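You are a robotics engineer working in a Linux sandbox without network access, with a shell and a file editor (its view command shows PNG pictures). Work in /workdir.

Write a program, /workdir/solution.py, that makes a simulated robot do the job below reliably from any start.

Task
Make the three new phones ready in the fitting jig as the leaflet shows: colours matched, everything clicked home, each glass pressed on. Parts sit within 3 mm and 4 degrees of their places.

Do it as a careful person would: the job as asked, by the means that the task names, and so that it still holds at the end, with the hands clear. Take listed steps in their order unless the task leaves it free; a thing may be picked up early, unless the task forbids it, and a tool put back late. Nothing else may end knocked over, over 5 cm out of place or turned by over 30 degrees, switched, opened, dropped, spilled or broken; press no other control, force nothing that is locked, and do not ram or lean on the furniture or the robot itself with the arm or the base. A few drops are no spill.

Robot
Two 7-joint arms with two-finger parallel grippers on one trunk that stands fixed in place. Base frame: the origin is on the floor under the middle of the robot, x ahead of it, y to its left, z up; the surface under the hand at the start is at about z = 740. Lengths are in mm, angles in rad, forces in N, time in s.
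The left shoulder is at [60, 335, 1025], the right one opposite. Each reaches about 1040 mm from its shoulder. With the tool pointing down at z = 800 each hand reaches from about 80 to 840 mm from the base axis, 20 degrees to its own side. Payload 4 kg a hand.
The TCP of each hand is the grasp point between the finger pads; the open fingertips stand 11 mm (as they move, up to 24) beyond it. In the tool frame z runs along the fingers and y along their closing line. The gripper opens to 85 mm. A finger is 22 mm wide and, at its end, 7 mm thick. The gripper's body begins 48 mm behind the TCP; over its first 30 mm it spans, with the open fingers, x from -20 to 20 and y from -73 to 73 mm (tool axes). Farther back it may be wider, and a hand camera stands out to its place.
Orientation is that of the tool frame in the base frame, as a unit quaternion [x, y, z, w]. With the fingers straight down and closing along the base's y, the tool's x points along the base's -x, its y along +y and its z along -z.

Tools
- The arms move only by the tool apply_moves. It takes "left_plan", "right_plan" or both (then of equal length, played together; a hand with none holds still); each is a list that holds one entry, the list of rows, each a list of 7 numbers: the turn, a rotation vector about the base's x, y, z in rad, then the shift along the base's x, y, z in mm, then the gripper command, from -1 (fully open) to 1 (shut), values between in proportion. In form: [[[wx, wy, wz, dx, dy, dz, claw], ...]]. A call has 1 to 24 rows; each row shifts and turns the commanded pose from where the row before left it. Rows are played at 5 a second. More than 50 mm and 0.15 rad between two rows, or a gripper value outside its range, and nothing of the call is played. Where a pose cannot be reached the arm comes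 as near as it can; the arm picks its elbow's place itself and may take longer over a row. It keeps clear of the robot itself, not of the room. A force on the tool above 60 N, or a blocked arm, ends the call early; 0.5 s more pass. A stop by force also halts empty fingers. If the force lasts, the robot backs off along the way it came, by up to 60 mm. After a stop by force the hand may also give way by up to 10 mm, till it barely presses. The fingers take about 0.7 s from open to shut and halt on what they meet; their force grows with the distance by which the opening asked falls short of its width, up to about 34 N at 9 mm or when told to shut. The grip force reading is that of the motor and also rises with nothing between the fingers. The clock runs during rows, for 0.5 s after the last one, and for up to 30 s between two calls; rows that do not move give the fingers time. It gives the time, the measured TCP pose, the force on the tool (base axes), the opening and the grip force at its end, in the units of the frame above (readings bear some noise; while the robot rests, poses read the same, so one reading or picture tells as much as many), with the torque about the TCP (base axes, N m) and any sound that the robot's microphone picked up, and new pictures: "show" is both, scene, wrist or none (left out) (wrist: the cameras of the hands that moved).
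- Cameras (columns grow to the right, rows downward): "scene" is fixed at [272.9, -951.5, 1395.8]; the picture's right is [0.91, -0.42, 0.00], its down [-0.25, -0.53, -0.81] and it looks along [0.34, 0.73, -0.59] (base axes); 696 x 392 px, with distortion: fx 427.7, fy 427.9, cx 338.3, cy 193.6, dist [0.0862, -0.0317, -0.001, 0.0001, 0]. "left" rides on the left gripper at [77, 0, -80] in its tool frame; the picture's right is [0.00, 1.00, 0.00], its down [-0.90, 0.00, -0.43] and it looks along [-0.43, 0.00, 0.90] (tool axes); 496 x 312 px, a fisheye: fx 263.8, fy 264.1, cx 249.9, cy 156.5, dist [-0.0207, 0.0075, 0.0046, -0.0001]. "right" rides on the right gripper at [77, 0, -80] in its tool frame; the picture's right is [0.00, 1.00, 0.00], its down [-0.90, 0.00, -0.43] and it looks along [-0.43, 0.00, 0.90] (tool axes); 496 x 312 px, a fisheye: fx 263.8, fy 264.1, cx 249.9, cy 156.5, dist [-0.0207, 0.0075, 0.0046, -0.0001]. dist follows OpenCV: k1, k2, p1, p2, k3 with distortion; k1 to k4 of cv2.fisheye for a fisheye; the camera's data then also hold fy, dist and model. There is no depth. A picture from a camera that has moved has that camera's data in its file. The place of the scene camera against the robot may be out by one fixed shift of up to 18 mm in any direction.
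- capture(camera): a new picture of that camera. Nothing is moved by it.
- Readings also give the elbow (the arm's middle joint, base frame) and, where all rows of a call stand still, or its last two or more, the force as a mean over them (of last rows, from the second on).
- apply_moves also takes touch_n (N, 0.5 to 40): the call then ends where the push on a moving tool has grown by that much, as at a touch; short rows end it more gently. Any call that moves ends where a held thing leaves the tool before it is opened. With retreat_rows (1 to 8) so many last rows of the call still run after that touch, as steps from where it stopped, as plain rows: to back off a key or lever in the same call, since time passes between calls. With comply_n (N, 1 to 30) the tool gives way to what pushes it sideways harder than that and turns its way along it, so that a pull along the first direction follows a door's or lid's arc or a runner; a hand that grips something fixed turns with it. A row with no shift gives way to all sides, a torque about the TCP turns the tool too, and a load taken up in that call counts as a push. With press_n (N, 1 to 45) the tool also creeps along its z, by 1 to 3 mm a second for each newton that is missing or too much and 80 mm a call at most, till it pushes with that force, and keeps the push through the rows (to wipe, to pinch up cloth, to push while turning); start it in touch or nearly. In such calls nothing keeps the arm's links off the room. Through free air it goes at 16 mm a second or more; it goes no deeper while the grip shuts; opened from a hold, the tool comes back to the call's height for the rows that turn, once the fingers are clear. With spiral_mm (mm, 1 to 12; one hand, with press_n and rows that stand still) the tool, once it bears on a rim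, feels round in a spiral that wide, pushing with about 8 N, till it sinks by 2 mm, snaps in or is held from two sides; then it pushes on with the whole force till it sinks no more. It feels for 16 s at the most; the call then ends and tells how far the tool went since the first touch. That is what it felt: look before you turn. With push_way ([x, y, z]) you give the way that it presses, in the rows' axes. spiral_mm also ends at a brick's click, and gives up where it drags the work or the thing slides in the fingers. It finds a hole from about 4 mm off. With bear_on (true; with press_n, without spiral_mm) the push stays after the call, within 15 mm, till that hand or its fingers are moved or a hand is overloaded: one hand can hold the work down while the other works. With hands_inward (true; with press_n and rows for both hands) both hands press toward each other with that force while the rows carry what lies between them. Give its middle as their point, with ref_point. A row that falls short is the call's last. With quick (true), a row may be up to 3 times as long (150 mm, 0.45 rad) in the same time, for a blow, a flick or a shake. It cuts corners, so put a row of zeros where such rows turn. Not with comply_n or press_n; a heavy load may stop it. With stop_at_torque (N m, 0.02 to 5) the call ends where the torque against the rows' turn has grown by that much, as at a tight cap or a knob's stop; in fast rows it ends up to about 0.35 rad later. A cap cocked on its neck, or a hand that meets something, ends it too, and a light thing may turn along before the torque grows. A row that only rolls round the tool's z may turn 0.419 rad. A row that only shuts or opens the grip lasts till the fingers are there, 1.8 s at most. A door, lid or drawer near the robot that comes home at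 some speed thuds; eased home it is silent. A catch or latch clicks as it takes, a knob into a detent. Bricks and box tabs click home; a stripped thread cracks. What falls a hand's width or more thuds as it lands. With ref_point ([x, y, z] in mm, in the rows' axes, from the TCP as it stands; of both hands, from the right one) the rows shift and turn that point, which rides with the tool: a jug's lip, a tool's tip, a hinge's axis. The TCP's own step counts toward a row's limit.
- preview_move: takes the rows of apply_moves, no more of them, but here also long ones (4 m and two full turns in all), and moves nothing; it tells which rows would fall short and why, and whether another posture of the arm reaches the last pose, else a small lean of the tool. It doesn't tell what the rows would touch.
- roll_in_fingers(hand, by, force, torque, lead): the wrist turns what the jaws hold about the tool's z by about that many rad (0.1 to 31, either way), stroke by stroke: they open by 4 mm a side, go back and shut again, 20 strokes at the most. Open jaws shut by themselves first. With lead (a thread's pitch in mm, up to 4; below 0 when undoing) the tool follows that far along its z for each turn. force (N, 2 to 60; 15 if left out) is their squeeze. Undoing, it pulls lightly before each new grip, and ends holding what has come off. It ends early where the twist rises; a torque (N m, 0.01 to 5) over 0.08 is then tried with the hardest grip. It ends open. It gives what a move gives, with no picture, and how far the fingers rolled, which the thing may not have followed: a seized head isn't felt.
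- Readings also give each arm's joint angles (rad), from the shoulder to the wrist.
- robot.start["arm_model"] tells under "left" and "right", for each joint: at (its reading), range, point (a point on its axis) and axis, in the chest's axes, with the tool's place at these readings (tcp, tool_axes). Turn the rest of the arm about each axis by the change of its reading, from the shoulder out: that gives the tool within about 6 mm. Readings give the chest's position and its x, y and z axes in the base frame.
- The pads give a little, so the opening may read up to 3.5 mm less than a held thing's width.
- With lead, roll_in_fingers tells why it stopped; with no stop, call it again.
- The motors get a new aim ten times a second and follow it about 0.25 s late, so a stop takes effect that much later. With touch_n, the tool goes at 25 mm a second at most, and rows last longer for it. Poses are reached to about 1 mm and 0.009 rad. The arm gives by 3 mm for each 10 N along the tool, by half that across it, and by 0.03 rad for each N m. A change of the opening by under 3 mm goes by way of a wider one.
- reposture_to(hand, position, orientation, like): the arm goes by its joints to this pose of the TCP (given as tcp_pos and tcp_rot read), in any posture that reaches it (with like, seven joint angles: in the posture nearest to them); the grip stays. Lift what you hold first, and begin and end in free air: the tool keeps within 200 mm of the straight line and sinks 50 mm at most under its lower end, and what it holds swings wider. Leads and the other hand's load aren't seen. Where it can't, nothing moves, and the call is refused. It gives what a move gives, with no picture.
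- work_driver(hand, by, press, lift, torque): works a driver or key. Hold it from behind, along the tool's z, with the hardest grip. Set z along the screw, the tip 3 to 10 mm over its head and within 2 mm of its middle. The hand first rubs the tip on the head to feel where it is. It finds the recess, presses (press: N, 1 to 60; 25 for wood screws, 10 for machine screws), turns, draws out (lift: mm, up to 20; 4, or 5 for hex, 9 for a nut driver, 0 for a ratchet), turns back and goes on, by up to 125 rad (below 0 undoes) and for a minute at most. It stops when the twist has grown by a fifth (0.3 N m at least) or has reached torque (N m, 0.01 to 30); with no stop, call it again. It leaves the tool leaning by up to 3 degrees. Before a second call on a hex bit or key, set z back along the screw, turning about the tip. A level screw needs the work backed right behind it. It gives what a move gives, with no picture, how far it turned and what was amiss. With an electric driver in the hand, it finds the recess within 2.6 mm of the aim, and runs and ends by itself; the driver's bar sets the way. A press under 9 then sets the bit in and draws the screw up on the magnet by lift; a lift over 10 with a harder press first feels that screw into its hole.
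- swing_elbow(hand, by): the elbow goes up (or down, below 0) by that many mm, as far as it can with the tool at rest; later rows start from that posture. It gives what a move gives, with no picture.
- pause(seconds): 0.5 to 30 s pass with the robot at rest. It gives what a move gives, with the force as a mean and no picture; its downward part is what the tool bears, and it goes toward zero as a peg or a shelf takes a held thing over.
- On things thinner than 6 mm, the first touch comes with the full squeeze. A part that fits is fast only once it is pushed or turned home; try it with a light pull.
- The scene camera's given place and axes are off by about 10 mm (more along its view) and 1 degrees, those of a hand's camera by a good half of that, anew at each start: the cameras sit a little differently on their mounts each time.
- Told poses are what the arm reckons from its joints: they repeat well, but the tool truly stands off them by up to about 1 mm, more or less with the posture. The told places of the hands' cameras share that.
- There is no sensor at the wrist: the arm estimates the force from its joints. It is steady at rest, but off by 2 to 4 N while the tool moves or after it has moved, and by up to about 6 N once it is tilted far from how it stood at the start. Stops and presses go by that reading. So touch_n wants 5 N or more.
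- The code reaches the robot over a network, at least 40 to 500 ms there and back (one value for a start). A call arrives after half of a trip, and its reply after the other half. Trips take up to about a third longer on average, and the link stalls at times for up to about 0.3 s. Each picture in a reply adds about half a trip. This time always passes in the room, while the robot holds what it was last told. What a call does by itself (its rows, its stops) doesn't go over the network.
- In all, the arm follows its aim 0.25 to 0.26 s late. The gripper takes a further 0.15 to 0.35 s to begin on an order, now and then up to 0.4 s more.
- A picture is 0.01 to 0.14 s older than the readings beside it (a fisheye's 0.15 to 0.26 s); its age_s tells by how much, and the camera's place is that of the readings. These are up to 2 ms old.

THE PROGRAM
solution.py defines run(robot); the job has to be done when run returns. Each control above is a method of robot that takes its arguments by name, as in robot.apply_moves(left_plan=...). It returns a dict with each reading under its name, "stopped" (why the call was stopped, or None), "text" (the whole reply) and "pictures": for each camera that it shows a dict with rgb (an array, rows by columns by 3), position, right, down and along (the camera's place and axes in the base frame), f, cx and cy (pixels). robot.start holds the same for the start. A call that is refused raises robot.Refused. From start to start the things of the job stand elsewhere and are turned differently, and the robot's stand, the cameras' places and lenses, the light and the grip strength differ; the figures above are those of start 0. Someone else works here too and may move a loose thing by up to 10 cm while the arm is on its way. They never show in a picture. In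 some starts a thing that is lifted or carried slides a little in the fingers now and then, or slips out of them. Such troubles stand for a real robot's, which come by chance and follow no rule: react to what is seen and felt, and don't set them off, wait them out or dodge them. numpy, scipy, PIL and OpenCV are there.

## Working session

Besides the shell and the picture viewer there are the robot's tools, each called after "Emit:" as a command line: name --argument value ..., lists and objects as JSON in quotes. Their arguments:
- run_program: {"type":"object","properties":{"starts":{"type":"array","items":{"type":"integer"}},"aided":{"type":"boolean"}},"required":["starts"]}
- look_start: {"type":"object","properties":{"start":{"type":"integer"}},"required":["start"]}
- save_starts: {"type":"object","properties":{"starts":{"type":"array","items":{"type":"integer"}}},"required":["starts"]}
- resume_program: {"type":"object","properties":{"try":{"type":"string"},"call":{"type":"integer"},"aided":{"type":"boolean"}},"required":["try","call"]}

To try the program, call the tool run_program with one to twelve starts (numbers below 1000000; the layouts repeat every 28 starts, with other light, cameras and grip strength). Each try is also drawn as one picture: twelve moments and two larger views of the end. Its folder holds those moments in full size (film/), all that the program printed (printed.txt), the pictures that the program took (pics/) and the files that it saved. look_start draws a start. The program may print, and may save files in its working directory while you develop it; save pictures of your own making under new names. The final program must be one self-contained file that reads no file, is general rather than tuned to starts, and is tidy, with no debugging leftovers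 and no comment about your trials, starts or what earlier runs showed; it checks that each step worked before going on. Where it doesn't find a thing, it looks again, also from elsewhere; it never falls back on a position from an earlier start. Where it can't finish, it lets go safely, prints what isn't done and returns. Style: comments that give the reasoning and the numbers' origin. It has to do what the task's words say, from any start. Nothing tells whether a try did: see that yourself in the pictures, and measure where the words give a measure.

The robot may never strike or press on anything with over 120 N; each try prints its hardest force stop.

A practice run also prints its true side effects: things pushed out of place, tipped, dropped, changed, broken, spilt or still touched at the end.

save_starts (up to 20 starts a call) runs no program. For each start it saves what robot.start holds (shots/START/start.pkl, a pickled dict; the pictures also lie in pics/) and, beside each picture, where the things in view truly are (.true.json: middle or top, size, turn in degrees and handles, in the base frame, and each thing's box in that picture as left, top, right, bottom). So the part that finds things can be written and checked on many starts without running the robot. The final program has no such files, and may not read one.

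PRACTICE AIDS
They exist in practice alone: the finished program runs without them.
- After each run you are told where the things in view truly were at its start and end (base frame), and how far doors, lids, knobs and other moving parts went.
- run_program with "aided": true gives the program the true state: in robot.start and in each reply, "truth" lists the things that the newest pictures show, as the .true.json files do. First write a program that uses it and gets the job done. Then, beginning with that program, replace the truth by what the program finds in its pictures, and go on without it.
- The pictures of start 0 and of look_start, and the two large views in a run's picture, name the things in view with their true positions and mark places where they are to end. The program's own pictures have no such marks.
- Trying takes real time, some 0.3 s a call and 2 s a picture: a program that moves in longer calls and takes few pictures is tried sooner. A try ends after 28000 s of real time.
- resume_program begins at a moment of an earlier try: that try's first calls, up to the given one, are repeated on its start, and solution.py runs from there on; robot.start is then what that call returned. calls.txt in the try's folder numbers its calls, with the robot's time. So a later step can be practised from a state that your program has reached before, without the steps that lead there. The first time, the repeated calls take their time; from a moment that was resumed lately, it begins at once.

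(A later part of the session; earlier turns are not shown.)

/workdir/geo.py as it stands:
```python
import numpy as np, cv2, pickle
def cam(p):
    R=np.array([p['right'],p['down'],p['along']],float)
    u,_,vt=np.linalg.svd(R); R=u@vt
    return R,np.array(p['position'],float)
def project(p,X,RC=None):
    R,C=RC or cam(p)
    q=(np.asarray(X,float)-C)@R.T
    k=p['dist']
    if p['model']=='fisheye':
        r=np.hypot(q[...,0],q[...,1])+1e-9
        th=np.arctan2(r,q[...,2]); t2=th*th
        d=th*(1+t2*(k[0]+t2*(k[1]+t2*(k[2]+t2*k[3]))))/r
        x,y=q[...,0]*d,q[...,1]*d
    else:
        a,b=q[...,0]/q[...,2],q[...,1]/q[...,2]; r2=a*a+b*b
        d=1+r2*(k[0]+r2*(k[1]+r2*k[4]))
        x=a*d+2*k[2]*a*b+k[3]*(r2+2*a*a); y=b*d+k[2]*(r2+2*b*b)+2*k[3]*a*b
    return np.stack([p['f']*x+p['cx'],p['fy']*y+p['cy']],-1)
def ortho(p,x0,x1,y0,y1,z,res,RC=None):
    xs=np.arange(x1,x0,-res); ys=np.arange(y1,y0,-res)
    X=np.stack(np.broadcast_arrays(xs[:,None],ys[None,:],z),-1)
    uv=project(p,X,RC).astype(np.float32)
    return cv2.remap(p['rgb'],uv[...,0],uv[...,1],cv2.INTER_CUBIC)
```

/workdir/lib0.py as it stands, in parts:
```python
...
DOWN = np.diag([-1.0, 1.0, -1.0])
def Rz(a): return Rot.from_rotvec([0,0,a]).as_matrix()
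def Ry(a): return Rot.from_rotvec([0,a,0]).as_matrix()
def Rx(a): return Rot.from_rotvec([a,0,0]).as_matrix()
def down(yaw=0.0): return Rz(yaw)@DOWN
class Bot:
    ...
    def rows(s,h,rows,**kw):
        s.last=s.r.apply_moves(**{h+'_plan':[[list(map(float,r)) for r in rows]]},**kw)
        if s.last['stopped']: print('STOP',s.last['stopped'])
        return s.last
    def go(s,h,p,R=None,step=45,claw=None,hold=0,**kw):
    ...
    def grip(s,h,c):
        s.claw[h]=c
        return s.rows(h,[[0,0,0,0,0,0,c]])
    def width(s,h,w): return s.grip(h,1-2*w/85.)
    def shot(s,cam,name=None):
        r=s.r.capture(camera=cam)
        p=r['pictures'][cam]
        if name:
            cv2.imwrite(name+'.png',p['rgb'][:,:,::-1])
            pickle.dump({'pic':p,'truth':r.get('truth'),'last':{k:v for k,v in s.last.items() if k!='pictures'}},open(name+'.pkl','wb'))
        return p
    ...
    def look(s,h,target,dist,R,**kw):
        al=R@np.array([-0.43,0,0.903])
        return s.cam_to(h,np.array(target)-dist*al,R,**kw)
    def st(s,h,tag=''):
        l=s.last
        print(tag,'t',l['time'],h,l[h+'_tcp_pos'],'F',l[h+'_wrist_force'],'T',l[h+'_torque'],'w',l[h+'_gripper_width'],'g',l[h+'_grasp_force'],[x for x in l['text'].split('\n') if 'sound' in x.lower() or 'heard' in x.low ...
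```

View /workdir/v/a.png

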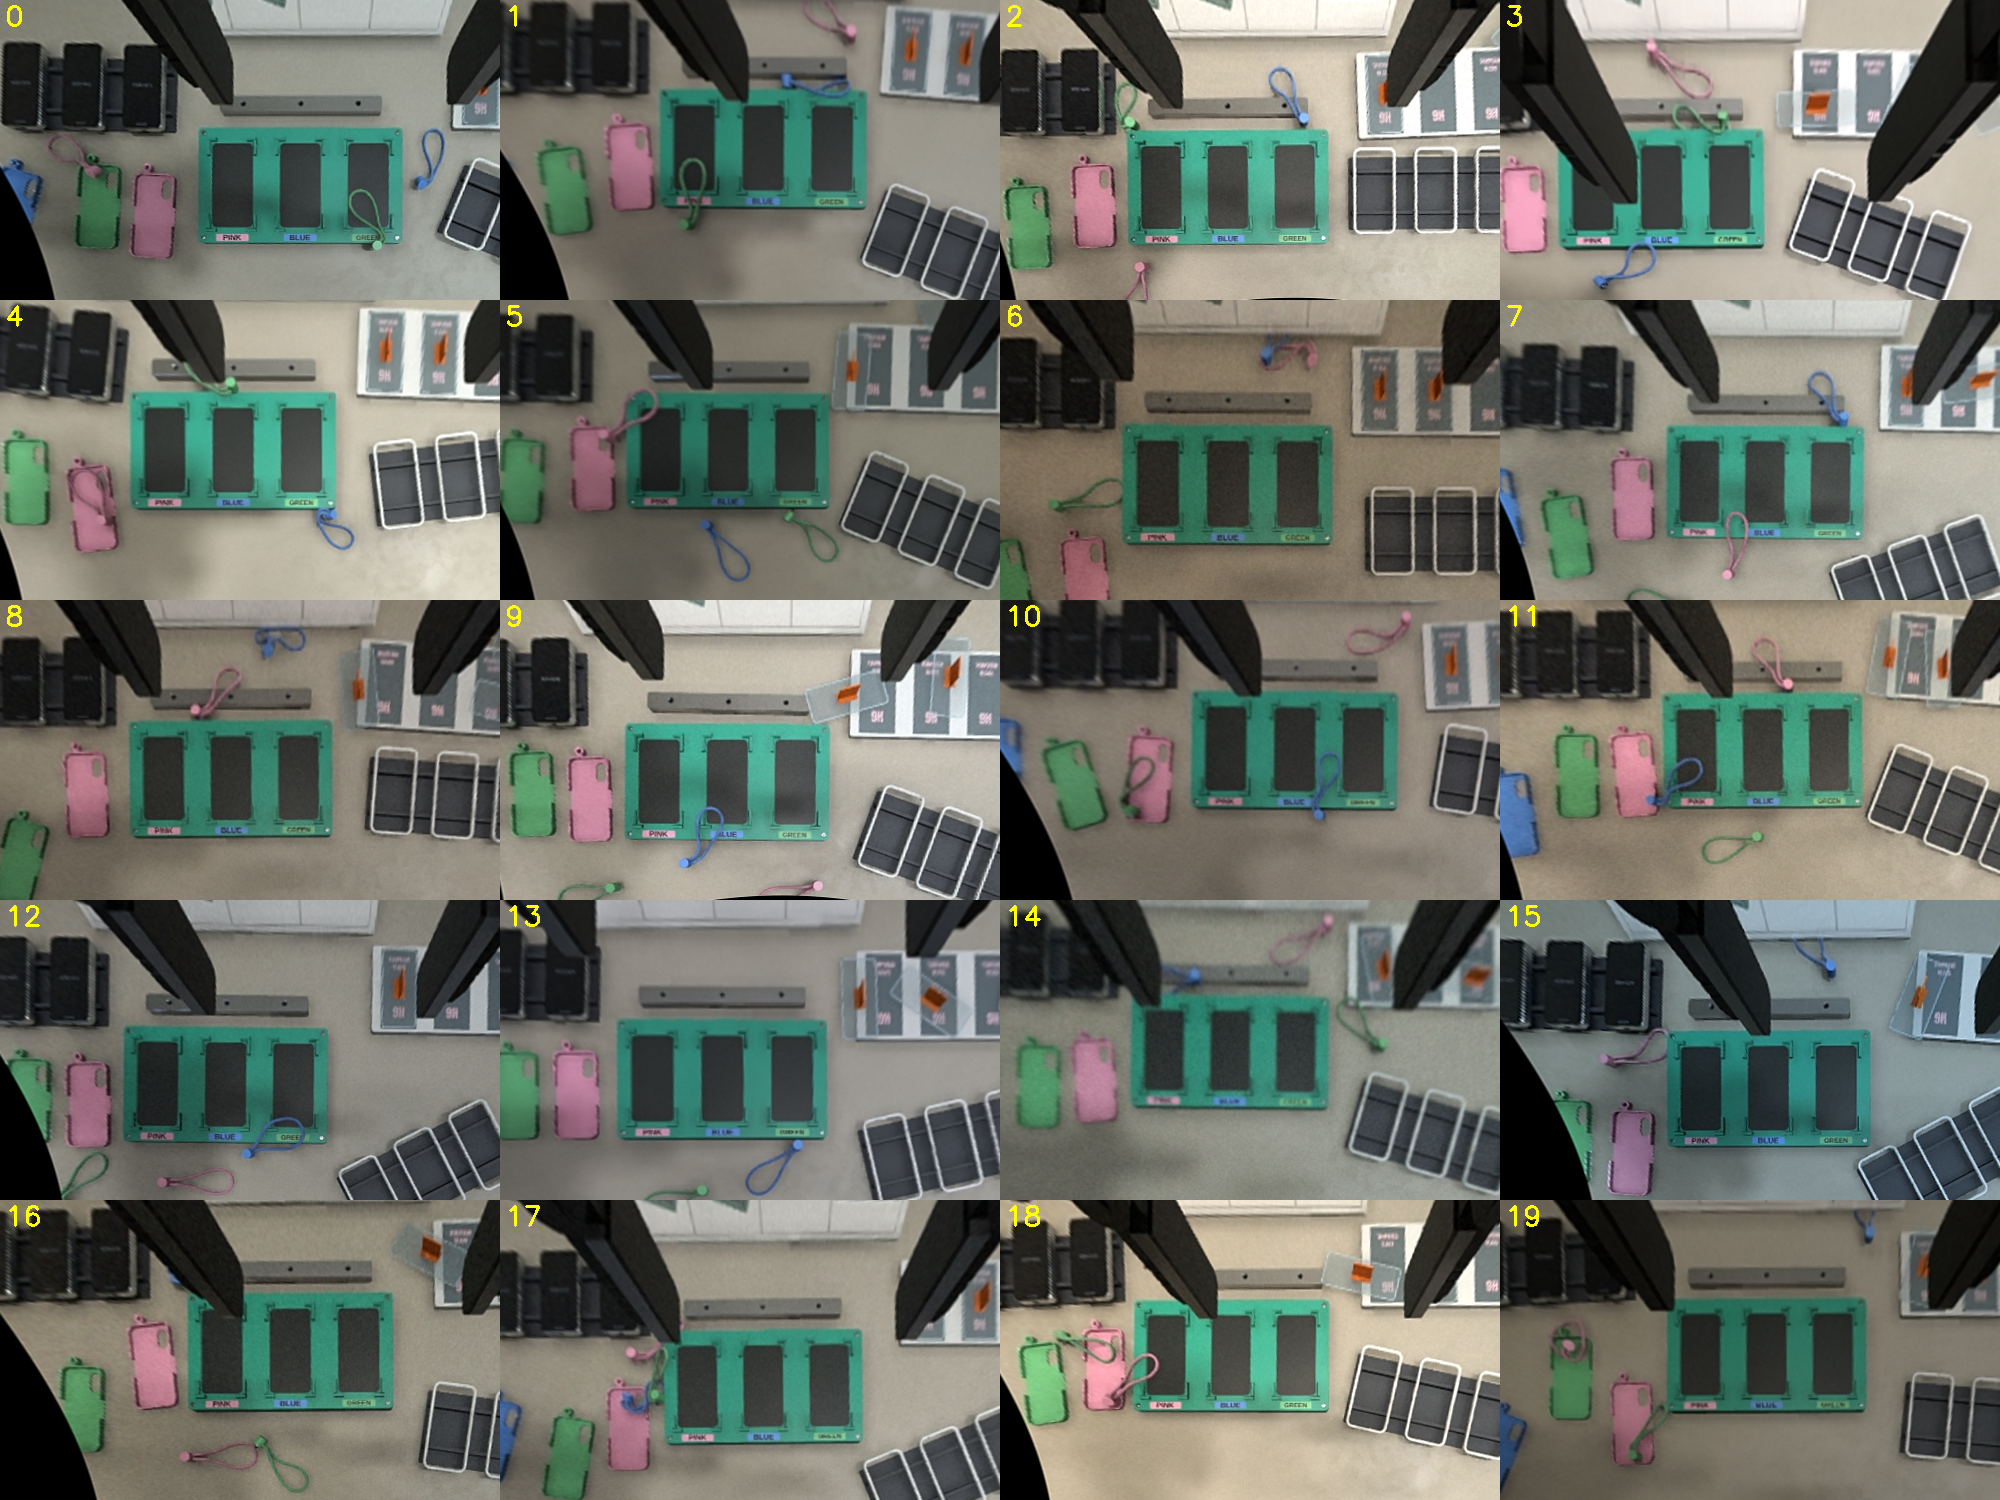

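```bash
cd /workdir; python3 - <<'E'
from geo import *
import glob
names={}
for f in sorted(glob.glob('runs/004_start0/*.pkl')):
    d=pickle.load(open(f,'rb'))
    for t in d['truth'] or []:
        names[t['name']]=t
for n,t in names.items(): print(t)
ims=[]
for n in ['jig0','jig1','jig2','jig3']:
    d=pickle.load(open(f'runs/004_start0/{n}.pkl','rb'))
    ims.append(ortho(d['pic'],470,720,-280,70,752,0.5))
cv2.imwrite('v/a.png',np.vstack([np.hstack(ims[:2]),np.hstack(ims[2:])])[:,:,::-1])
p=pickle.load(open('runs/004_start0/jig1.pkl','rb'))['pic']
print(p['rgb'][150,160:175]); print(p['rgb'][150,265:280])
E
```

```text
{'name': 'compact case', 'centre': [550.0, 192.0, 743.0], 'size': [62.0, 142.0, 7.0], 'yaw': -92.0, 'tilt': 0, 'foot_top_z': [740.0, 747.0]}
{'name': 'screen glass', 'centre': [756.0, -567.0, 757.0], 'size': [52.0, 117.0, 19.0], 'yaw': -71.0, 'tilt': 0, 'foot_top_z': [748.0, 767.0]}
{'name': 'compact phone', 'centre': [712.0, 112.0, 755.0], 'size': [57.0, 122.0, 8.0], 'yaw': -91.0, 'tilt': 0, 'foot_top_z': [751.0, 759.0]}
{'name': 'front bumper', 'centre': [475.0, -540.0, 754.0], 'size': [62.0, 127.0, 5.0], 'yaw': -112.0, 'tilt': 0, 'foot_top_z': [751.0, 756.0]}
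{'name': 'strap button', 'centre': [483.0, -225.0, 755.0], 'size': [14.0, 14.0, 20.0], 'yaw': -146.0, 'tilt': 9, 'foot_top_z': [744.0, 767.0]}
{'name': 'hand strap', 'centre': [617.0, -313.0, 743.0], 'corners': [[579.0, -307.0, 743.0], [653.0, -326.0, 742.0], [658.0, -307.0, 742.0], [576.0, -297.0, 745.0]], 'top_z': 749.0}
{'name': 'bumper rest', 'centre': [509.0, -457.0, 745.0], 'size': [250.0, 110.0, 11.0], 'yaw': -112.0, 'tilt': 0, 'foot_top_z': [740.0, 751.0]}
{'name': 'glass stand', 'centre': [721.0, -462.0, 744.0], 'size': [240.0, 128.0, 8.0], 'yaw': -91.0, 'tilt': 0, 'foot_top_z': [740.0, 748.0]}
{'name': 'strap holder', 'centre': [694.0, -115.0, 745.0], 'size': [240.0, 24.0, 10.0], 'yaw': -90.0, 'tilt': 0, 'foot_top_z': [740.0, 750.0]}
{'name': 'phone rest', 'centre': [713.0, 200.0, 745.0], 'size': [250.0, 110.0, 11.0], 'yaw': -91.0, 'tilt': 0, 'foot_top_z': [740.0, 751.0]}
[[ 96 172 159]
 [ 95 171 157]
 [ 99 172 160]
 [108 171 163]
 [ 90 133 130]
 [ 83 109 111]
 [ 89 104 107]
 [ 92 104 108]
 [ 91 103 108]
 [ 91 103 106]
 [ 94 105 107]
 [ 94 103 109]
 [ 91 100 105]
 [ 91 100 104]
 [ 92 100 106]]
[[ 79  83  84]
 [ 78  82  83]
 [ 78  83  84]
 [ 80  85  84]
 [ 77  83  82]
 [ 69  82  79]
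 [ 65  95  88]
 [ 91 144 134]
 [ 84 154 140]
 [ 78 157 140]
 [ 77 158 140]
 [ 81 160 144]
 [ 82 161 145]
 [ 80 159 143]
 [ 77 156 141]]
```

View /workdir/v/a.png

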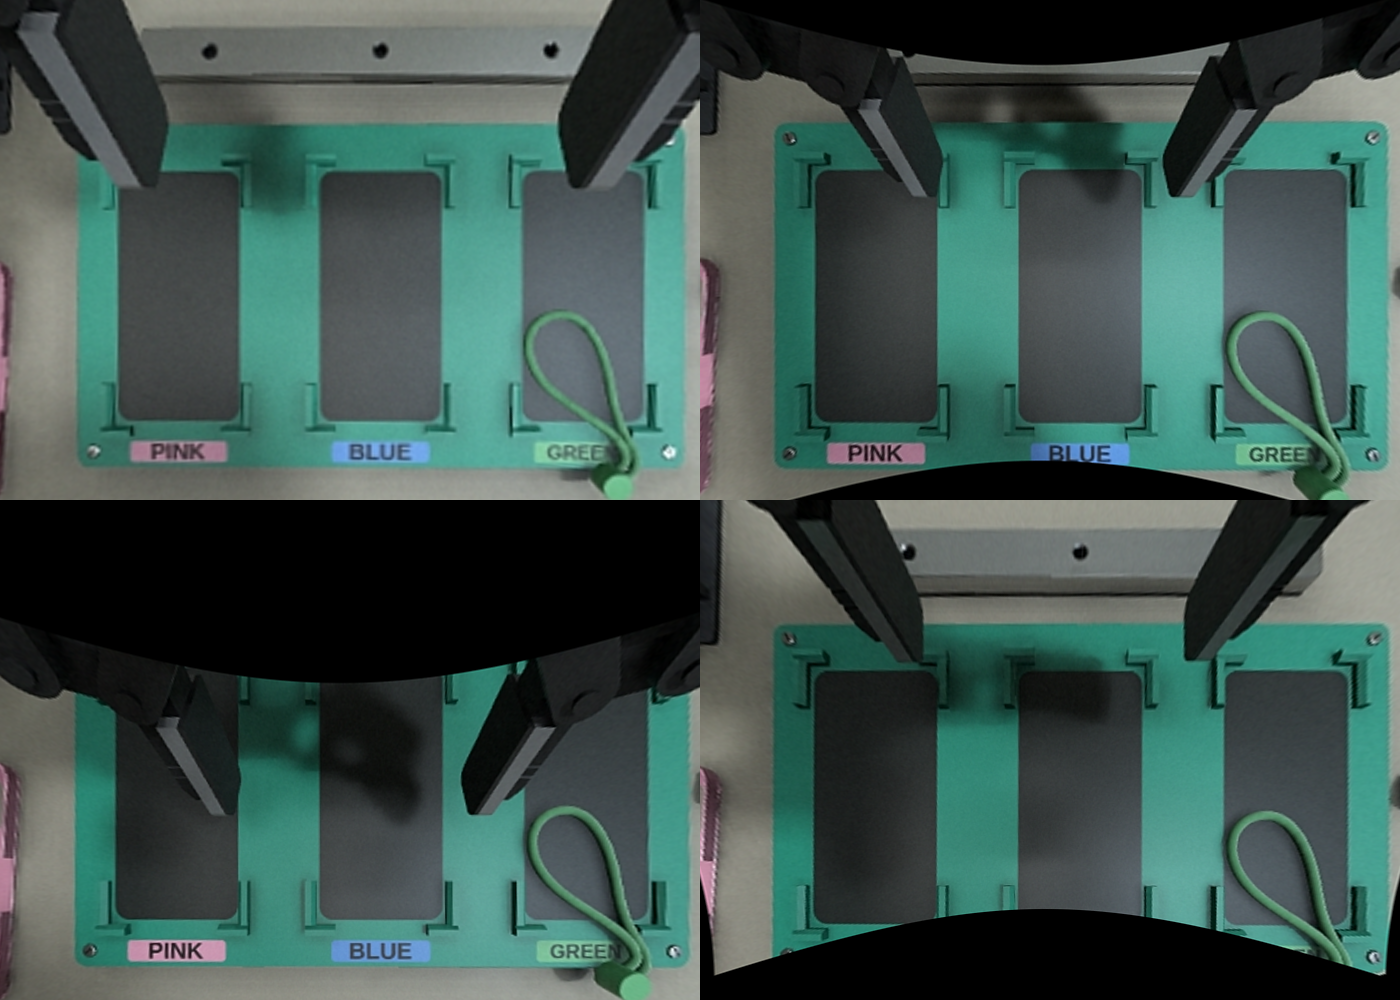

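```bash
cd /workdir; cat lib0.py > solution.py; cat >> solution.py <<'E'
def run(robot):
    b=Bot(robot)
    J=np.array([570,-10,752.])
    b.go('left',[450,450,1000],down())
    for h in ('right','left'):
        k=0
        for yaw,tilt,roll,d,off in [(0,0,0,300,(0,0)),(0,0,0,170,(-20,0)),(0,0.45,0,200,(0,0)),(0.8,0.2,0,220,(0,0)),(0.8,0.0,0,170,(0,60)),(-0.8,0.2,0,220,(0,0)),(-0.8,0,0,170,(0,-60)),(0,0,0.4,220,(0,0)),(0,0,-0.4,220,(0,0)),(0,-0.3,0,200,(0,0)),(0,0,0,150,(0,100)),(0,0,0,150,(0,-100))]:
            R=Rz(yaw)@Rx(roll)@Ry(tilt)@DOWN
            b.look(h,J+[*off,0],d,R,hold=2); b.st(h); b.shot(h,f'c_{h}{k}'); k+=1
        s=1 if h=='left' else -1
        b.go(h,[400,s*30,850],DOWN)
        if h=='right':
            for i in range(3):
                b.rows(h,[[0,0,0,0,0,0,-1]]); b.st(h,'zero')
            for i in range(3):
                b.rows(h,[[0,0,0,10,0,0,-1]]); b.st(h,'+10')
            for i in range(3):
                b.rows(h,[[0,0,0,0,0.3,0,-1]]); b.st(h,'+.3')
            b.rows(h,[[0,0,0,0,0,0,-1]]*5); b.st(h,'zero')
        b.go(h,[380,s*30,790],DOWN)
        for w in (85,75,62,40,14,0):
            b.width(h,w); b.go(h,[380,s*30,772],DOWN,hold=1); b.st(h,'w%d'%w)
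            b.shot(h,f'f_{h}{w}')
            b.rows(h,[[0,0,0,0,0,-1.5,b.claw[h]]]*20,touch_n=6); b.st(h,'touch')
            b.last=robot.pause(seconds=0.5); b.st(h,'pause')
            b.go(h,[380,s*30,775],DOWN)
        b.grip(h,-1)
        b.go(h,[380,s*30,950],DOWN)
        b.go(h,[450,s*450,1000],DOWN)
    print(b.last['text'])
E
```

```text
(no output)
```

Emit:
run_program --starts '[2]'

```text
start 2: the program ran to its end; ended at 202 s after 141 calls; force stops 0; side effects: none; picture: runs/005_start2/film.png
truly, at the start (base frame, mm): compact case middle [554.0, 193.0, 743.0], turned -88.0 degrees; screen glass middle [710.0, -250.0, 757.0], turned -88.0 degrees; compact case middle [549.0, 406.0, 743.0], turned -73.0 degrees; screen glass middle [767.0, -465.0, 755.0], turned 137.0 degrees; compact case middle [522.0, 295.0, 743.0], turned -86.0 degrees; screen glass middle [608.0, -522.0, 749.0], turned -71.0 degrees; compact phone middle [712.0, 373.0, 755.0], turned -90.0 degrees; front bumper middle [564.0, -232.0, 754.0], turned -90.0 degrees; strap button middle [454.0, 113.0, 750.0], turned 71.0 degrees; compact phone middle [712.0, 285.0, 755.0], turned -90.0 degrees; front bumper middle [564.0, -322.0, 754.0], turned -90.0 degrees; strap button middle [670.0, -128.0, 750.0], turned -49.0 degrees; compact phone middle [712.0, 197.0, 755.0], turned -90.0 degrees; front bumper middle [564.0, -412.0, 754.0], turned -90.0 degrees; strap button middle [667.0, 127.0, 750.0], turned 37.0 degrees; hand strap middle [716.0, -104.0, 748.0]
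truly, at the end (base frame, mm): compact case middle [554.0, 193.0, 743.0], turned -88.0 degrees; screen glass middle [710.0, -250.0, 757.0], turned -88.0 degrees; compact case middle [549.0, 406.0, 743.0], turned -73.0 degrees; screen glass middle [767.0, -465.0, 755.0], turned 137.0 degrees; compact case middle [522.0, 295.0, 743.0], turned -86.0 degrees; screen glass middle [608.0, -522.0, 749.0], turned -71.0 degrees; compact phone middle [712.0, 373.0, 755.0], turned -90.0 degrees; front bumper middle [564.0, -232.0, 754.0], turned -90.0 degrees; strap button middle [454.0, 113.0, 750.0], turned 71.0 degrees; compact phone middle [712.0, 285.0, 755.0], turned -90.0 degrees; front bumper middle [564.0, -322.0, 754.0], turned -90.0 degrees; strap button middle [670.0, -128.0, 750.0], turned -49.0 degrees; compact phone middle [712.0, 197.0, 755.0], turned -90.0 degrees; front bumper middle [564.0, -412.0, 754.0], turned -90.0 degrees; strap button middle [667.0, 127.0, 750.0], turned 37.0 degrees; bumper rest middle [564.0, -322.0, 745.0], turned -90.0 degrees
stopped in row 12 (left hand): the force on the tool changed by as much as was asked; the commanded pose now lies on the row's line, as far along as the tool got
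touch t 167.6 left [380.5, 29.3, 758.3] F [-0.9, 0.2, 1.9] T [-0.13, -0.21, 0.05] w 62.4 g 0.0 []
pause t 168.9 left [380.5, 29.1, 758.3] F [-0.9, 0.0, 1.7] T [-0.06, -0.19, 0.05] w 62.4 g 0.0 []
w40 t 172.5 left [380.3, 30.2, 771.6] F [0.4, -1.2, -0.1] T [0.11, 0.08, 0.07] w 40.4 g 0.1 []
STOP stopped in row 10 (left hand): the force on the tool changed by as much as was asked; the commanded pose now lies on the row's line, as far along as the tool got
touch t 175.8 left [380.6, 29.3, 762.6] F [0.8, -1.9, 0.5] T [0.11, 0.19, 0.11] w 40.4 g 0.0 []
pause t 177.1 left [380.8, 29.5, 762.6] F [0.9, -1.7, -0.1] T [0.1, 0.13, 0.09] w 40.4 g 0.1 []
w14 t 180.7 left [380.0, 30.3, 772.4] F [-0.6, 0.6, 0.5] T [-0.22, -0.07, -0.04] w 14.4 g 0.0 []
STOP stopped in row 9 (left hand): the force on the tool changed by as much as was asked; the commanded pose now lies on the row's line, as far along as the tool got
touch t 183.8 left [380.0, 30.0, 764.2] F [-1.4, 1.9, 0.3] T [-0.35, -0.25, 0.15] w 14.4 g 0.0 []
pause t 185.1 left [380.0, 30.0, 764.2] F [-1.7, 2.0, -0.2] T [-0.35, -0.25, 0.19] w 14.4 g 0.1 []
w0 t 188.9 left [379.6, 30.0, 772.4] F [1.1, 1.9, 0.7] T [-0.15, 0.28, 0.14] w 0.0 g 26.3 []
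STOP stopped in row 9 (left hand): the force on the tool changed by as much as was asked; the commanded pose now lies on the row's line, as far along as the tool got
touch t 191.9 left [380.4, 30.3, 763.8] F [0.7, -0.2, 1.2] T [-0.02, 0.1, 0.18] w 0.0 g 25.9 []
pause t 193.2 left [380.4, 30.4, 763.8] F [0.5, -0.2, 0.7] T [0.0, 0.08, 0.19] w 0.0 g 26.2 []
time: 201.5
left_tcp_pos: [450.5, 449.3, 999.6]
left_tcp_rot: [0.0, 1.0, 0.002, 0.001]
left_wrist_force: [0.1, 0.2, 1.3]
left_torque: [-0.17, 0.03, 0.1]
left_gripper_width: 85.2
left_grasp_force: 0.0
left_joint angles: [-1.082, 0.569, -1.243, 1.655, 0.559, 1.325, 2.887]
left_elbow: [156.2, 530.1, 1382.0]
right_tcp_pos: [450.5, -450.3, 1000.1]
right_tcp_rot: [0.0, 1.0, 0.001, -0.001]
right_wrist_force: [0.8, -0.8, -0.4]
right_torque: [0.05, 0.16, 0.14]
right_gripper_width: 85.2
right_grasp_force: 0.0
right_joint angles: [-1.122, 0.688, -1.421, 1.648, 0.688, 1.419, 2.759]
right_elbow: [164.1, -571.0, 1353.9]
left joints allow a turn about the tool's z of: [0.698, -6.283]
chest position: [0.2, -0.0, 1024.8]
chest axes: [[1.0, 0.0, 0.0], [0.0, 1.0, 0.0], [0.0, 0.0, 1.0]]
```

```bash
cd /workdir; cat runs/005_start2/printed.txt | cut -c1-170
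```

```text
 t 3.6 right [517.9, -9.4, 943.2] F [-1.4, -1.3, 0.2] T [0.11, -0.21, 0.1] w 85.2 g 0.1 []
 t 5.8 right [554.3, -10.1, 825.1] F [-0.1, -1.4, 0.4] T [0.11, -0.16, 0.05] w 85.2 g 0.0 []
 t 8.4 right [597.2, -10.6, 842.9] F [0.8, 0.1, 1.4] T [-0.21, 0.03, 0.08] w 85.2 g 0.1 []
 t 11.4 right [575.1, -4.5, 871.9] F [0.4, -0.1, 0.5] T [-0.17, -0.04, 0.14] w 85.2 g 0.0 []
 t 13.5 right [572.1, 51.9, 825.2] F [-0.2, -0.9, 1.6] T [0.02, -0.08, 0.17] w 85.2 g 0.0 []
 t 17.6 right [574.5, -14.0, 872.2] F [1.1, -0.4, 1.7] T [-0.11, 0.07, -0.01] w 85.2 g 0.1 []
 t 19.7 right [572.7, -72.3, 826.0] F [0.1, -0.4, 1.0] T [-0.14, -0.02, 0.05] w 85.2 g 0.0 []
 t 22.7 right [552.7, -56.4, 861.3] F [1.8, -1.2, -1.9] T [0.2, 0.2, 0.06] w 85.2 g 0.1 []
 t 25.6 right [551.8, 35.9, 860.4] F [0.1, -1.1, 1.1] T [0.11, -0.12, 0.07] w 85.2 g 0.1 []
 t 28.3 right [531.6, -10.0, 845.7] F [0.8, 0.2, 0.9] T [-0.1, 0.01, 0.06] w 85.2 g 0.0 []
 t 30.8 right [582.7, 90.0, 807.3] F [0.2, -0.4, 0.7] T [-0.05, -0.02, 0.13] w 85.2 g 0.0 []
 t 33.4 right [582.6, -110.3, 807.9] F [1.1, -0.6, 0.3] T [0.1, 0.09, 0.05] w 85.2 g 0.1 []
zero t 36.9 right [400.3, -29.9, 849.5] F [0.2, -0.8, 0.8] T [0.17, 0.03, 0.1] w 85.2 g 0.1 []
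zero t 37.9 right [400.3, -29.9, 849.6] F [0.2, -0.8, 1.0] T [0.15, 0.0, 0.11] w 85.2 g 0.1 []
zero t 38.8 right [400.3, -29.9, 849.5] F [0.7, -0.8, 1.4] T [0.15, 0.08, 0.11] w 85.2 g 0.2 []
+10 t 39.8 right [410.2, -29.6, 849.7] F [-0.2, 0.7, 0.3] T [-0.22, -0.12, 0.24] w 85.2 g 0.0 []
+10 t 40.8 right [420.3, -30.0, 848.8] F [-1.4, 0.2, 0.9] T [-0.1, -0.2, 0.02] w 85.2 g 0.2 []
+10 t 41.9 right [430.5, -29.9, 849.8] F [-1.6, 0.7, 0.7] T [-0.21, -0.21, 0.18] w 85.2 g 0.0 []
+.3 t 42.9 right [430.3, -29.8, 849.7] F [-1.3, 1.0, 0.7] T [-0.22, -0.18, 0.18] w 85.2 g 0.0 []
+.3 t 43.9 right [430.0, -28.8, 849.6] F [-0.5, 0.3, 0.1] T [-0.14, -0.1, 0.11] w 85.2 g 0.1 []
+.3 t 44.9 right [430.1, -28.8, 849.6] F [-0.6, 0.1, 0.4] T [-0.14, -0.11, 0.1] w 85.2 g 0.1 []
zero t 46.7 right [430.1, -28.8, 849.6] F [-1.0, -0.3, -0.1] T [-0.08, -0.17, 0.09] w 85.2 g 0.1 []
w85 t 50.1 right [379.8, -29.8, 771.9] F [0.9, -0.8, 2.1] T [0.09, 0.13, 0.12] w 85.2 g 0.2 []
STOP stopped in row 17 (right hand): the force on the tool changed by as much as was asked; the commanded pose now lies on the row's line, as far along as the tool got
touch t 54.8 right [380.0, -29.3, 751.0] F [0.3, -0.9, 1.9] T [0.04, -0.01, 0.08] w 85.2 g 0.1 []
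pause t 56.1 right [380.1, -29.4, 751.0] F [0.5, -0.7, 1.1] T [0.04, 0.04, 0.09] w 85.2 g 0.8 []
w75 t 59.7 right [380.1, -29.9, 771.8] F [-1.0, -0.3, 0.6] T [0.07, -0.21, 0.09] w 75.2 g 0.0 []
STOP stopped in row 14 (right hand): the force on the tool changed by as much as was asked; the commanded pose now lies on the row's line, as far along as the tool got
touch t 63.8 right [380.2, -29.9, 754.6] F [0.2, -0.3, 2.2] T [-0.07, -0.05, 0.12] w 75.2 g 0.1 []
pause t 65.1 right [380.2, -29.9, 754.6] F [0.2, -0.2, 2.0] T [-0.07, -0.04, 0.15] w 75.2 g 0.0 []
w62 t 68.7 right [380.0, -30.0, 771.6] F [0.2, 1.6, 1.2] T [-0.21, 0.07, 0.09] w 62.4 g 0.0 []
STOP stopped in row 11 (right hand): the force on the tool changed by as much as was asked; the commanded pose now lies on the row's line, as far along as the tool got
touch t 72.3 right [379.5, -30.4, 758.1] F [-0.6, -0.2, 1.5] T [-0.02, -0.08, 0.07] w 62.4 g 0.6 []
pause t 73.6 right [379.6, -30.4, 758.1] F [-0.4, -0.4, 1.0] T [0.03, -0.04, 0.09] w 62.4 g 0.1 []
w40 t 77.2 right [380.4, -30.0, 772.1] F [-0.5, 0.8, 0.3] T [-0.32, -0.1, 0.15] w 40.4 g 0.1 []
STOP stopped in row 10 (right hand): the force on the tool changed by as much as was asked; the commanded pose now lies on the row's line, as far along as the tool got
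touch t 80.5 right [380.1, -30.2, 762.3] F [0.2, 0.0, 1.8] T [-0.15, 0.01, 0.12] w 40.4 g 0.1 []
pause t 81.8 right [380.3, -30.2, 762.3] F [-0.2, -0.5, 1.4] T [-0.08, -0.08, 0.14] w 40.4 g 0.2 []
w14 t 85.7 right [380.5, -29.9, 771.6] F [-0.6, -1.0, 1.3] T [0.17, -0.17, 0.15] w 14.4 g 0.0 []
STOP stopped in row 8 (right hand): the force on the tool changed by as much as was asked; the commanded pose now lies on the row's line, as far along as the tool got
touch t 88.6 right [380.5, -29.8, 764.2] F [-0.1, -0.9, 1.5] T [0.08, 0.02, 0.16] w 14.4 g 0.1 []
pause t 90.0 right [380.6, -29.8, 764.2] F [-0.3, -0.9, 1.3] T [0.08, -0.01, 0.17] w 14.4 g 0.1 []
w0 t 93.6 right [380.3, -29.7, 771.4] F [0.2, 0.9, 0.2] T [-0.1, -0.12, 0.08] w 0.0 g 26.2 []
STOP stopped in row 8 (right hand): the force on the tool changed by as much as was asked; the commanded pose now lies on the row's line, as far along as the tool got
touch t 96.5 right [380.4, -30.5, 763.9] F [0.5, -0.6, 1.3] T [0.05, 0.11, 0.16] w 0.0 g 26.5 []
pause t 97.8 right [380.5, -30.4, 763.9] F [1.3, -0.5, 0.5] T [0.1, 0.18, 0.19] w 0.0 g 26.5 []
 t 108.8 left [517.1, -10.7, 943.5] F [0.1, -0.6, 0.3] T [0.1, 0.0, 0.12] w 85.2 g 0.1 []
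 t 111.1 left [553.7, -10.0, 825.4] F [0.1, -0.1, -0.5] T [-0.02, -0.07, 0.08] w 85.2 g 0.1 []
 t 114.0 left [595.4, -9.4, 842.5] F [-0.5, 0.2, 0.3] T [-0.11, -0.1, 0.16] w 85.2 g 0.0 []
 t 117.1 left [574.3, -5.0, 872.1] F [-0.3, -0.9, 0.0] T [0.1, -0.14, 0.06] w 85.2 g 0.0 []
 t 119.1 left [572.3, 52.7, 825.8] F [0.4, 0.4, -0.2] T [-0.02, 0.12, -0.01] w 85.2 g 0.1 []
 t 123.2 left [574.8, -14.7, 870.2] F [0.6, 0.2, -0.6] T [0.0, 0.06, 0.08] w 85.2 g 0.0 []
 t 125.3 left [572.9, -72.4, 826.4] F [-0.4, -0.5, 0.6] T [-0.02, -0.07, 0.09] w 85.2 g 0.0 []
 t 128.4 left [552.4, -57.3, 860.7] F [1.8, 0.0, 0.8] T [-0.16, 0.09, 0.05] w 85.2 g 0.1 []
 t 131.4 left [552.3, 36.8, 862.0] F [0.0, -2.3, -0.5] T [0.17, -0.03, 0.16] w 85.2 g 0.1 []
 t 133.9 left [532.0, -9.6, 845.3] F [0.9, -0.7, 2.0] T [0.04, 0.2, 0.06] w 85.2 g 0.1 []
 t 136.2 left [582.3, 90.1, 807.4] F [0.1, 0.9, 0.4] T [-0.06, 0.0, -0.01] w 85.2 g 0.1 []
 t 138.8 left [582.2, -110.4, 807.0] F [1.2, 0.3, 1.0] T [-0.09, 0.24, 0.13] w 85.2 g 0.0 []
w85 t 145.1 left [380.1, 30.0, 771.2] F [-0.7, -0.5, -1.0] T [0.04, -0.12, 0.2] w 85.2 g 0.0 []
STOP stopped in row 17 (left hand): the force on the tool changed by as much as was asked; the commanded pose now lies on the row's line, as far along as the tool got
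touch t 149.7 left [380.0, 29.3, 750.9] F [-1.2, 1.1, 1.2] T [-0.04, -0.23, 0.16] w 85.2 g 0.2 []
pause t 151.0 left [379.9, 30.1, 750.9] F [-0.6, 1.0, 0.5] T [-0.19, -0.08, 0.09] w 85.2 g 0.0 []
w75 t 154.7 left [380.3, 29.8, 772.0] F [0.8, -1.6, 0.2] T [0.13, 0.15, 0.12] w 75.2 g 0.1 []
STOP stopped in row 14 (left hand): the force on the tool changed by as much as was asked; the commanded pose now lies on the row's line, as far along as the tool got
touch t 158.8 left [379.8, 29.0, 754.5] F [0.8, -1.3, 3.2] T [0.16, 0.1, 0.15] w 75.2 g 0.2 []
pause t 160.1 left [379.9, 29.1, 754.5] F [1.0, -1.5, 3.0] T [0.21, 0.29, 0.09] w 75.2 g 0.2 []
w62 t 163.9 left [380.6, 29.5, 771.5] F [-0.3, 1.3, 0.7] T [-0.14, -0.01, 0.08] w 62.4 g 0.1 []
STOP stopped in row 12 (left hand): the force on the tool changed by as much as was asked; the commanded pose now lies on the row's line, as far along as the tool got
touch t 167.6 left [380.5, 29.3, 758.3] F [-0.9, 0.2, 1.9] T [-0.13, -0.21, 0.05] w 62.4 g 0.0 []
pause t 168.9 left [380.5, 29.1, 758.3] F [-0.9, 0.0, 1.7] T [-0.06, -0.19, 0.05] w 62.4 g 0.0 []
w40 t 172.5 left [380.3, 30.2, 771.6] F [0.4, -1.2, -0.1] T [0.11, 0.08, 0.07] w 40.4 g 0.1 []
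STOP stopped in row 10 (left hand): the force on the tool changed by as much as was asked; the commanded pose now lies on the row's line, as far along as the tool got
touch t 175.8 left [380.6, 29.3, 762.6] F [0.8, -1.9, 0.5] T [0.11, 0.19, 0.11] w 40.4 g 0.0 []
pause t 177.1 left [380.8, 29.5, 762.6] F [0.9, -1.7, -0.1] T [0.1, 0.13, 0.09] w 40.4 g 0.1 []
w14 t 180.7 left [380.0, 30.3, 772.4] F [-0.6, 0.6, 0.5] T [-0.22, -0.07, -0.04] w 14.4 g 0.0 []
STOP stopped in row 9 (left hand): the force on the tool changed by as much as was asked; the commanded pose now lies on the row's line, as far along as the tool got
touch t 183.8 left [380.0, 30.0, 764.2] F [-1.4, 1.9, 0.3] T [-0.35, -0.25, 0.15] w 14.4 g 0.0 []
pause t 185.1 left [380.0, 30.0, 764.2] F [-1.7, 2.0, -0.2] T [-0.35, -0.25, 0.19] w 14.4 g 0.1 []
w0 t 188.9 left [379.6, 30.0, 772.4] F [1.1, 1.9, 0.7] T [-0.15, 0.28, 0.14] w 0.0 g 26.3 []
STOP stopped in row 9 (left hand): the force on the tool changed by as much as was asked; the commanded pose now lies on the row's line, as far along as the tool got
touch t 191.9 left [380.4, 30.3, 763.8] F [0.7, -0.2, 1.2] T [-0.02, 0.1, 0.18] w 0.0 g 25.9 []
pause t 193.2 left [380.4, 30.4, 763.8] F [0.5, -0.2, 0.7] T [0.0, 0.08, 0.19] w 0.0 g 26.2 []
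time: 201.5
left_tcp_pos: [450.5, 449.3, 999.6]
left_tcp_rot: [0.0, 1.0, 0.002, 0.001]
left_wrist_force: [0.1, 0.2, 1.3]
left_torque: [-0.17, 0.03, 0.1]
left_gripper_width: 85.2
left_grasp_force: 0.0
left_joint angles: [-1.082, 0.569, -1.243, 1.655, 0.559, 1.325, 2.887]
left_elbow: [156.2, 530.1, 1382.0]
right_tcp_pos: [450.5, -450.3, 1000.1]
right_tcp_rot: [0.0, 1.0, 0.001, -0.001]
right_wrist_force: [0.8, -0.8, -0.4]
right_torque: [0.05, 0.16, 0.14]
right_gripper_width: 85.2
right_grasp_force: 0.0
right_joint angles: [-1.122, 0.688, -1.421, 1.648, 0.688, 1.419, 2.759]
right_elbow: [164.1, -571.0, 1353.9]
left joints allow a turn about the tool's z of: [0.698, -6.283]
chest position: [0.2, -0.0, 1024.8]
chest axes: [[1.0, 0.0, 0.0], [0.0, 1.0, 0.0], [0.0, 0.0, 1.0]]
```

```bash
cd /workdir; cat > calib0.py <<'E'
from geo import *
from scipy.spatial.transform import Rotation as Rot
from scipy.optimize import least_squares
from scipy.ndimage import map_coordinates
import sys
np.set_printoptions(precision=2,suppress=True,linewidth=160)
def RC(p,cal):
    R,C=cam(p)
    return Rot.from_rotvec(cal[3:6]/1000).as_matrix()@R, C+R.T@cal[:3]
def model(d):
    L,W,P=d; pts=[];nr=[]
    for b in (-1,0,1):
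        for s in (-1,1):
            for t in np.linspace(-1,1,21): pts.append([t*38,b*P+s*W/2,0]); nr.append([0,s,0])
            for t in np.linspace(-1,1,11): pts.append([s*L/2,b*P+t*14,0]); nr.append([s,0,0])
    return np.array(pts),np.array(nr,float)
def world(j,pts):
    R=Rot.from_rotvec([j[4]/1000,j[5]/1000,j[3]/1000]).as_matrix()
    return pts@R.T+j[:3]
def feat(p):
    f=p['rgb'].astype(np.float32)
    return f[...,1]-f[...,0], f.mean(2)
def measure(p,rc,X,N,rad):
    uv=project(p,X,rc); T=np.cross(N,[0,0,1.]); t=project(p,X+T*0.5,rc)-uv; t/=np.linalg.norm(t,axis=1)[:,None]
    n=np.stack([-t[:,1],t[:,0]],1); n*=np.sign(((project(p,X+N*.5,rc)-uv)*n).sum(1))[:,None]
    s=np.arange(-rad-3,rad+3.01,0.25)
    F,G=feat(p)
    pr=0;pg=0
    for o in (-1,0,1):
        q=uv[:,None]+n[:,None]*s[None,:,None]+t[:,None]*o
        pr=pr+map_coordinates(F,[q[...,1],q[...,0]],order=1)/3; pg=pg+map_coordinates(G,[q[...,1],q[...,0]],order=1)/3
    from scipy.ndimage import gaussian_filter1d as gf
    g=gf(pr,3,axis=1,order=1)*4
    g[:,:12]=0; g[:,-12:]=0
    k=g.argmax(1).clip(12,len(s)-13); i=np.arange(len(k))
    if MODE=='lum':
        g=gf(pg,3,axis=1,order=1)*4
        k=np.array([kk-4+g[ii,kk-4:kk+5].argmax() for ii,kk in zip(i,k)]).clip(12,len(s)-13)
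    a,b_,c=g[i,k-1],g[i,k],g[i,k+1]
    off=s[k]+0.25*np.clip(0.5*(a-c)/(a-2*b_+c-1e-9),-1,1)
    ok=(b_>6)&(uv[:,0]>8)&(uv[:,0]<487)&(uv[:,1]>8)&(uv[:,1]<303)&(pg[i,k-10]>25)&(pr[i,k+10]>25)&(pr[i,k-10]<20)
    ok&=~((uv[:,1]>200)&(np.abs(np.abs(uv[:,0]-248)-140)<62))
    return uv+n*off[:,None],n,ok
MODE=sys.argv[1]
for h in ('right','left'):
    P=[pickle.load(open(f'runs/005_start2/c_{h}{k}.pkl','rb'))['pic'] for k in range(12)]
    x=np.array([0,0,0,0,0,0, 570,-13,752,0,0,0, 124,60,100.])
    for rad in (14,10,6,3,2,2):
        pts,nr=model(x[12:]); M=[measure(p,RC(p,x),world(x[6:12],pts),nr,rad) for p in P]
        def res(x,split=False):
            pts,_=model(x[12:]); X=world(x[6:12],pts)
            r=[((project(p,X,RC(p,x))-m[0])*m[1]).sum(1)[m[2]] for p,m in zip(P,M)]
            return r if split else np.concatenate(r)
        x=least_squares(res,x,loss='soft_l1',f_scale=0.5).x
    print(h,x); print([ (len(r),round(float(np.sqrt(np.mean(r**2))),2)) for r in res(x,True)])
    for p,m in zip(P,M):
        pts,_=model(x[12:])
        f=lambda j:((project(p,world(j,pts),RC(p,x))-m[0])*m[1]).sum(1)[m[2]]
        s=least_squares(f,x[6:12],loss='soft_l1',f_scale=0.3); print('  ',s.x-x[6:12],round(np.std(s.fun),2))
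E
python3 calib0.py chroma; python3 calib0.py lum | grep -v '^  '
```

```text
right [ -4.21   3.82   0.66  -4.71  -3.14  -5.91 572.14 -14.6  750.85   1.5    1.47  -1.28 123.57  60.12  99.77]
[(192, 0.13), (148, 0.19), (164, 0.14), (174, 0.15), (147, 0.21), (179, 0.12), (154, 0.15), (174, 0.16), (174, 0.19), (170, 0.19), (143, 0.13), (148, 0.17)]
   [ 0.04 -0.09 -0.09  0.32 -0.29 -0.28] 0.11
   [ 0.04  0.13  0.11  0.51  0.42 -1.31] 0.08
   [ 0.12  0.04  0.08  0.23 -0.11 -2.2 ] 0.1
   [-0.09 -0.07 -0.25 -0.39  1.4  -1.87] 0.08
   [ 0.12  0.06 -0.4   0.32  1.36 -2.03] 0.09
   [-0.16  0.05 -0.01 -0.06 -1.7  -3.92] 0.08
   [ 0.15  0.06 -0.07 -0.56 -2.13 -1.2 ] 0.08
   [-0.03 -0.08 -0.09 -0.39 -1.01 -0.34] 0.09
   [-0.21 -0.06  0.29  0.38  0.6   1.02] 0.1
   [-0.06  0.17  0.03  0.94 -0.7   3.  ] 0.1
   [ 0.04 -0.08 -0.05  0.13  1.21 -1.24] 0.09
   [-0.1  -0.12  0.23  0.01  0.62  1.31] 0.08
left [  0.3   -0.9   -9.5   -4.41  -0.66   0.11 571.76 -14.44 751.92   0.65   2.23  -0.57 123.45  60.01  99.68]
[(184, 0.27), (141, 0.18), (155, 0.18), (179, 0.08), (153, 0.24), (177, 0.17), (156, 0.11), (168, 0.13), (174, 0.1), (170, 0.34), (140, 0.15), (141, 0.18)]
   [-0.21 -0.37 -0.14  0.42  0.56  3.44] 0.07
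   [-0.03  0.17  0.05  0.46  0.41  0.42] 0.06
   [ 0.2  -0.12  0.19 -0.42  1.32 -0.78] 0.09
   [ 0.02 -0.05 -0.07 -0.21  1.07 -3.07] 0.06
   [ 0.1  -0.08 -0.49  0.46  1.09 -2.11] 0.07
   [-0.19 -0.04  0.27 -0.33 -1.86 -3.38] 0.06
   [-0.03  0.02 -0.01 -0.72 -2.09 -1.43] 0.05
   [-0.05  0.14 -0.09 -0.04 -0.55 -0.3 ] 0.08
   [-0.03  0.03  0.09  1.08  0.56  1.39] 0.08
   [-0.07  0.35  0.02  1.08  0.06  2.55] 0.09
   [ 0.15 -0.04 -0.08 -0.12  0.74 -0.62] 0.07
   [-0.14 -0.08  0.27  1.05 -0.53 -1.36] 0.07
right [ -4.2    3.8    0.7   -4.63  -3.06  -5.99 572.13 -14.61 750.83   1.44   1.54  -1.55 123.56  60.11  99.77]
[(192, 0.15), (148, 0.2), (164, 0.15), (174, 0.14), (147, 0.22), (179, 0.1), (154, 0.13), (174, 0.17), (174, 0.22), (170, 0.19), (143, 0.13), (148, 0.16)]
left [  0.3   -0.92  -9.48  -4.36  -0.67   0.13 571.75 -14.43 751.91   0.72   2.24  -0.81 123.42  60.    99.67]
[(184, 0.29), (141, 0.19), (155, 0.21), (179, 0.09), (153, 0.24), (177, 0.17), (156, 0.11), (168, 0.15), (174, 0.12), (170, 0.34), (140, 0.14), (141, 0.19)]
```

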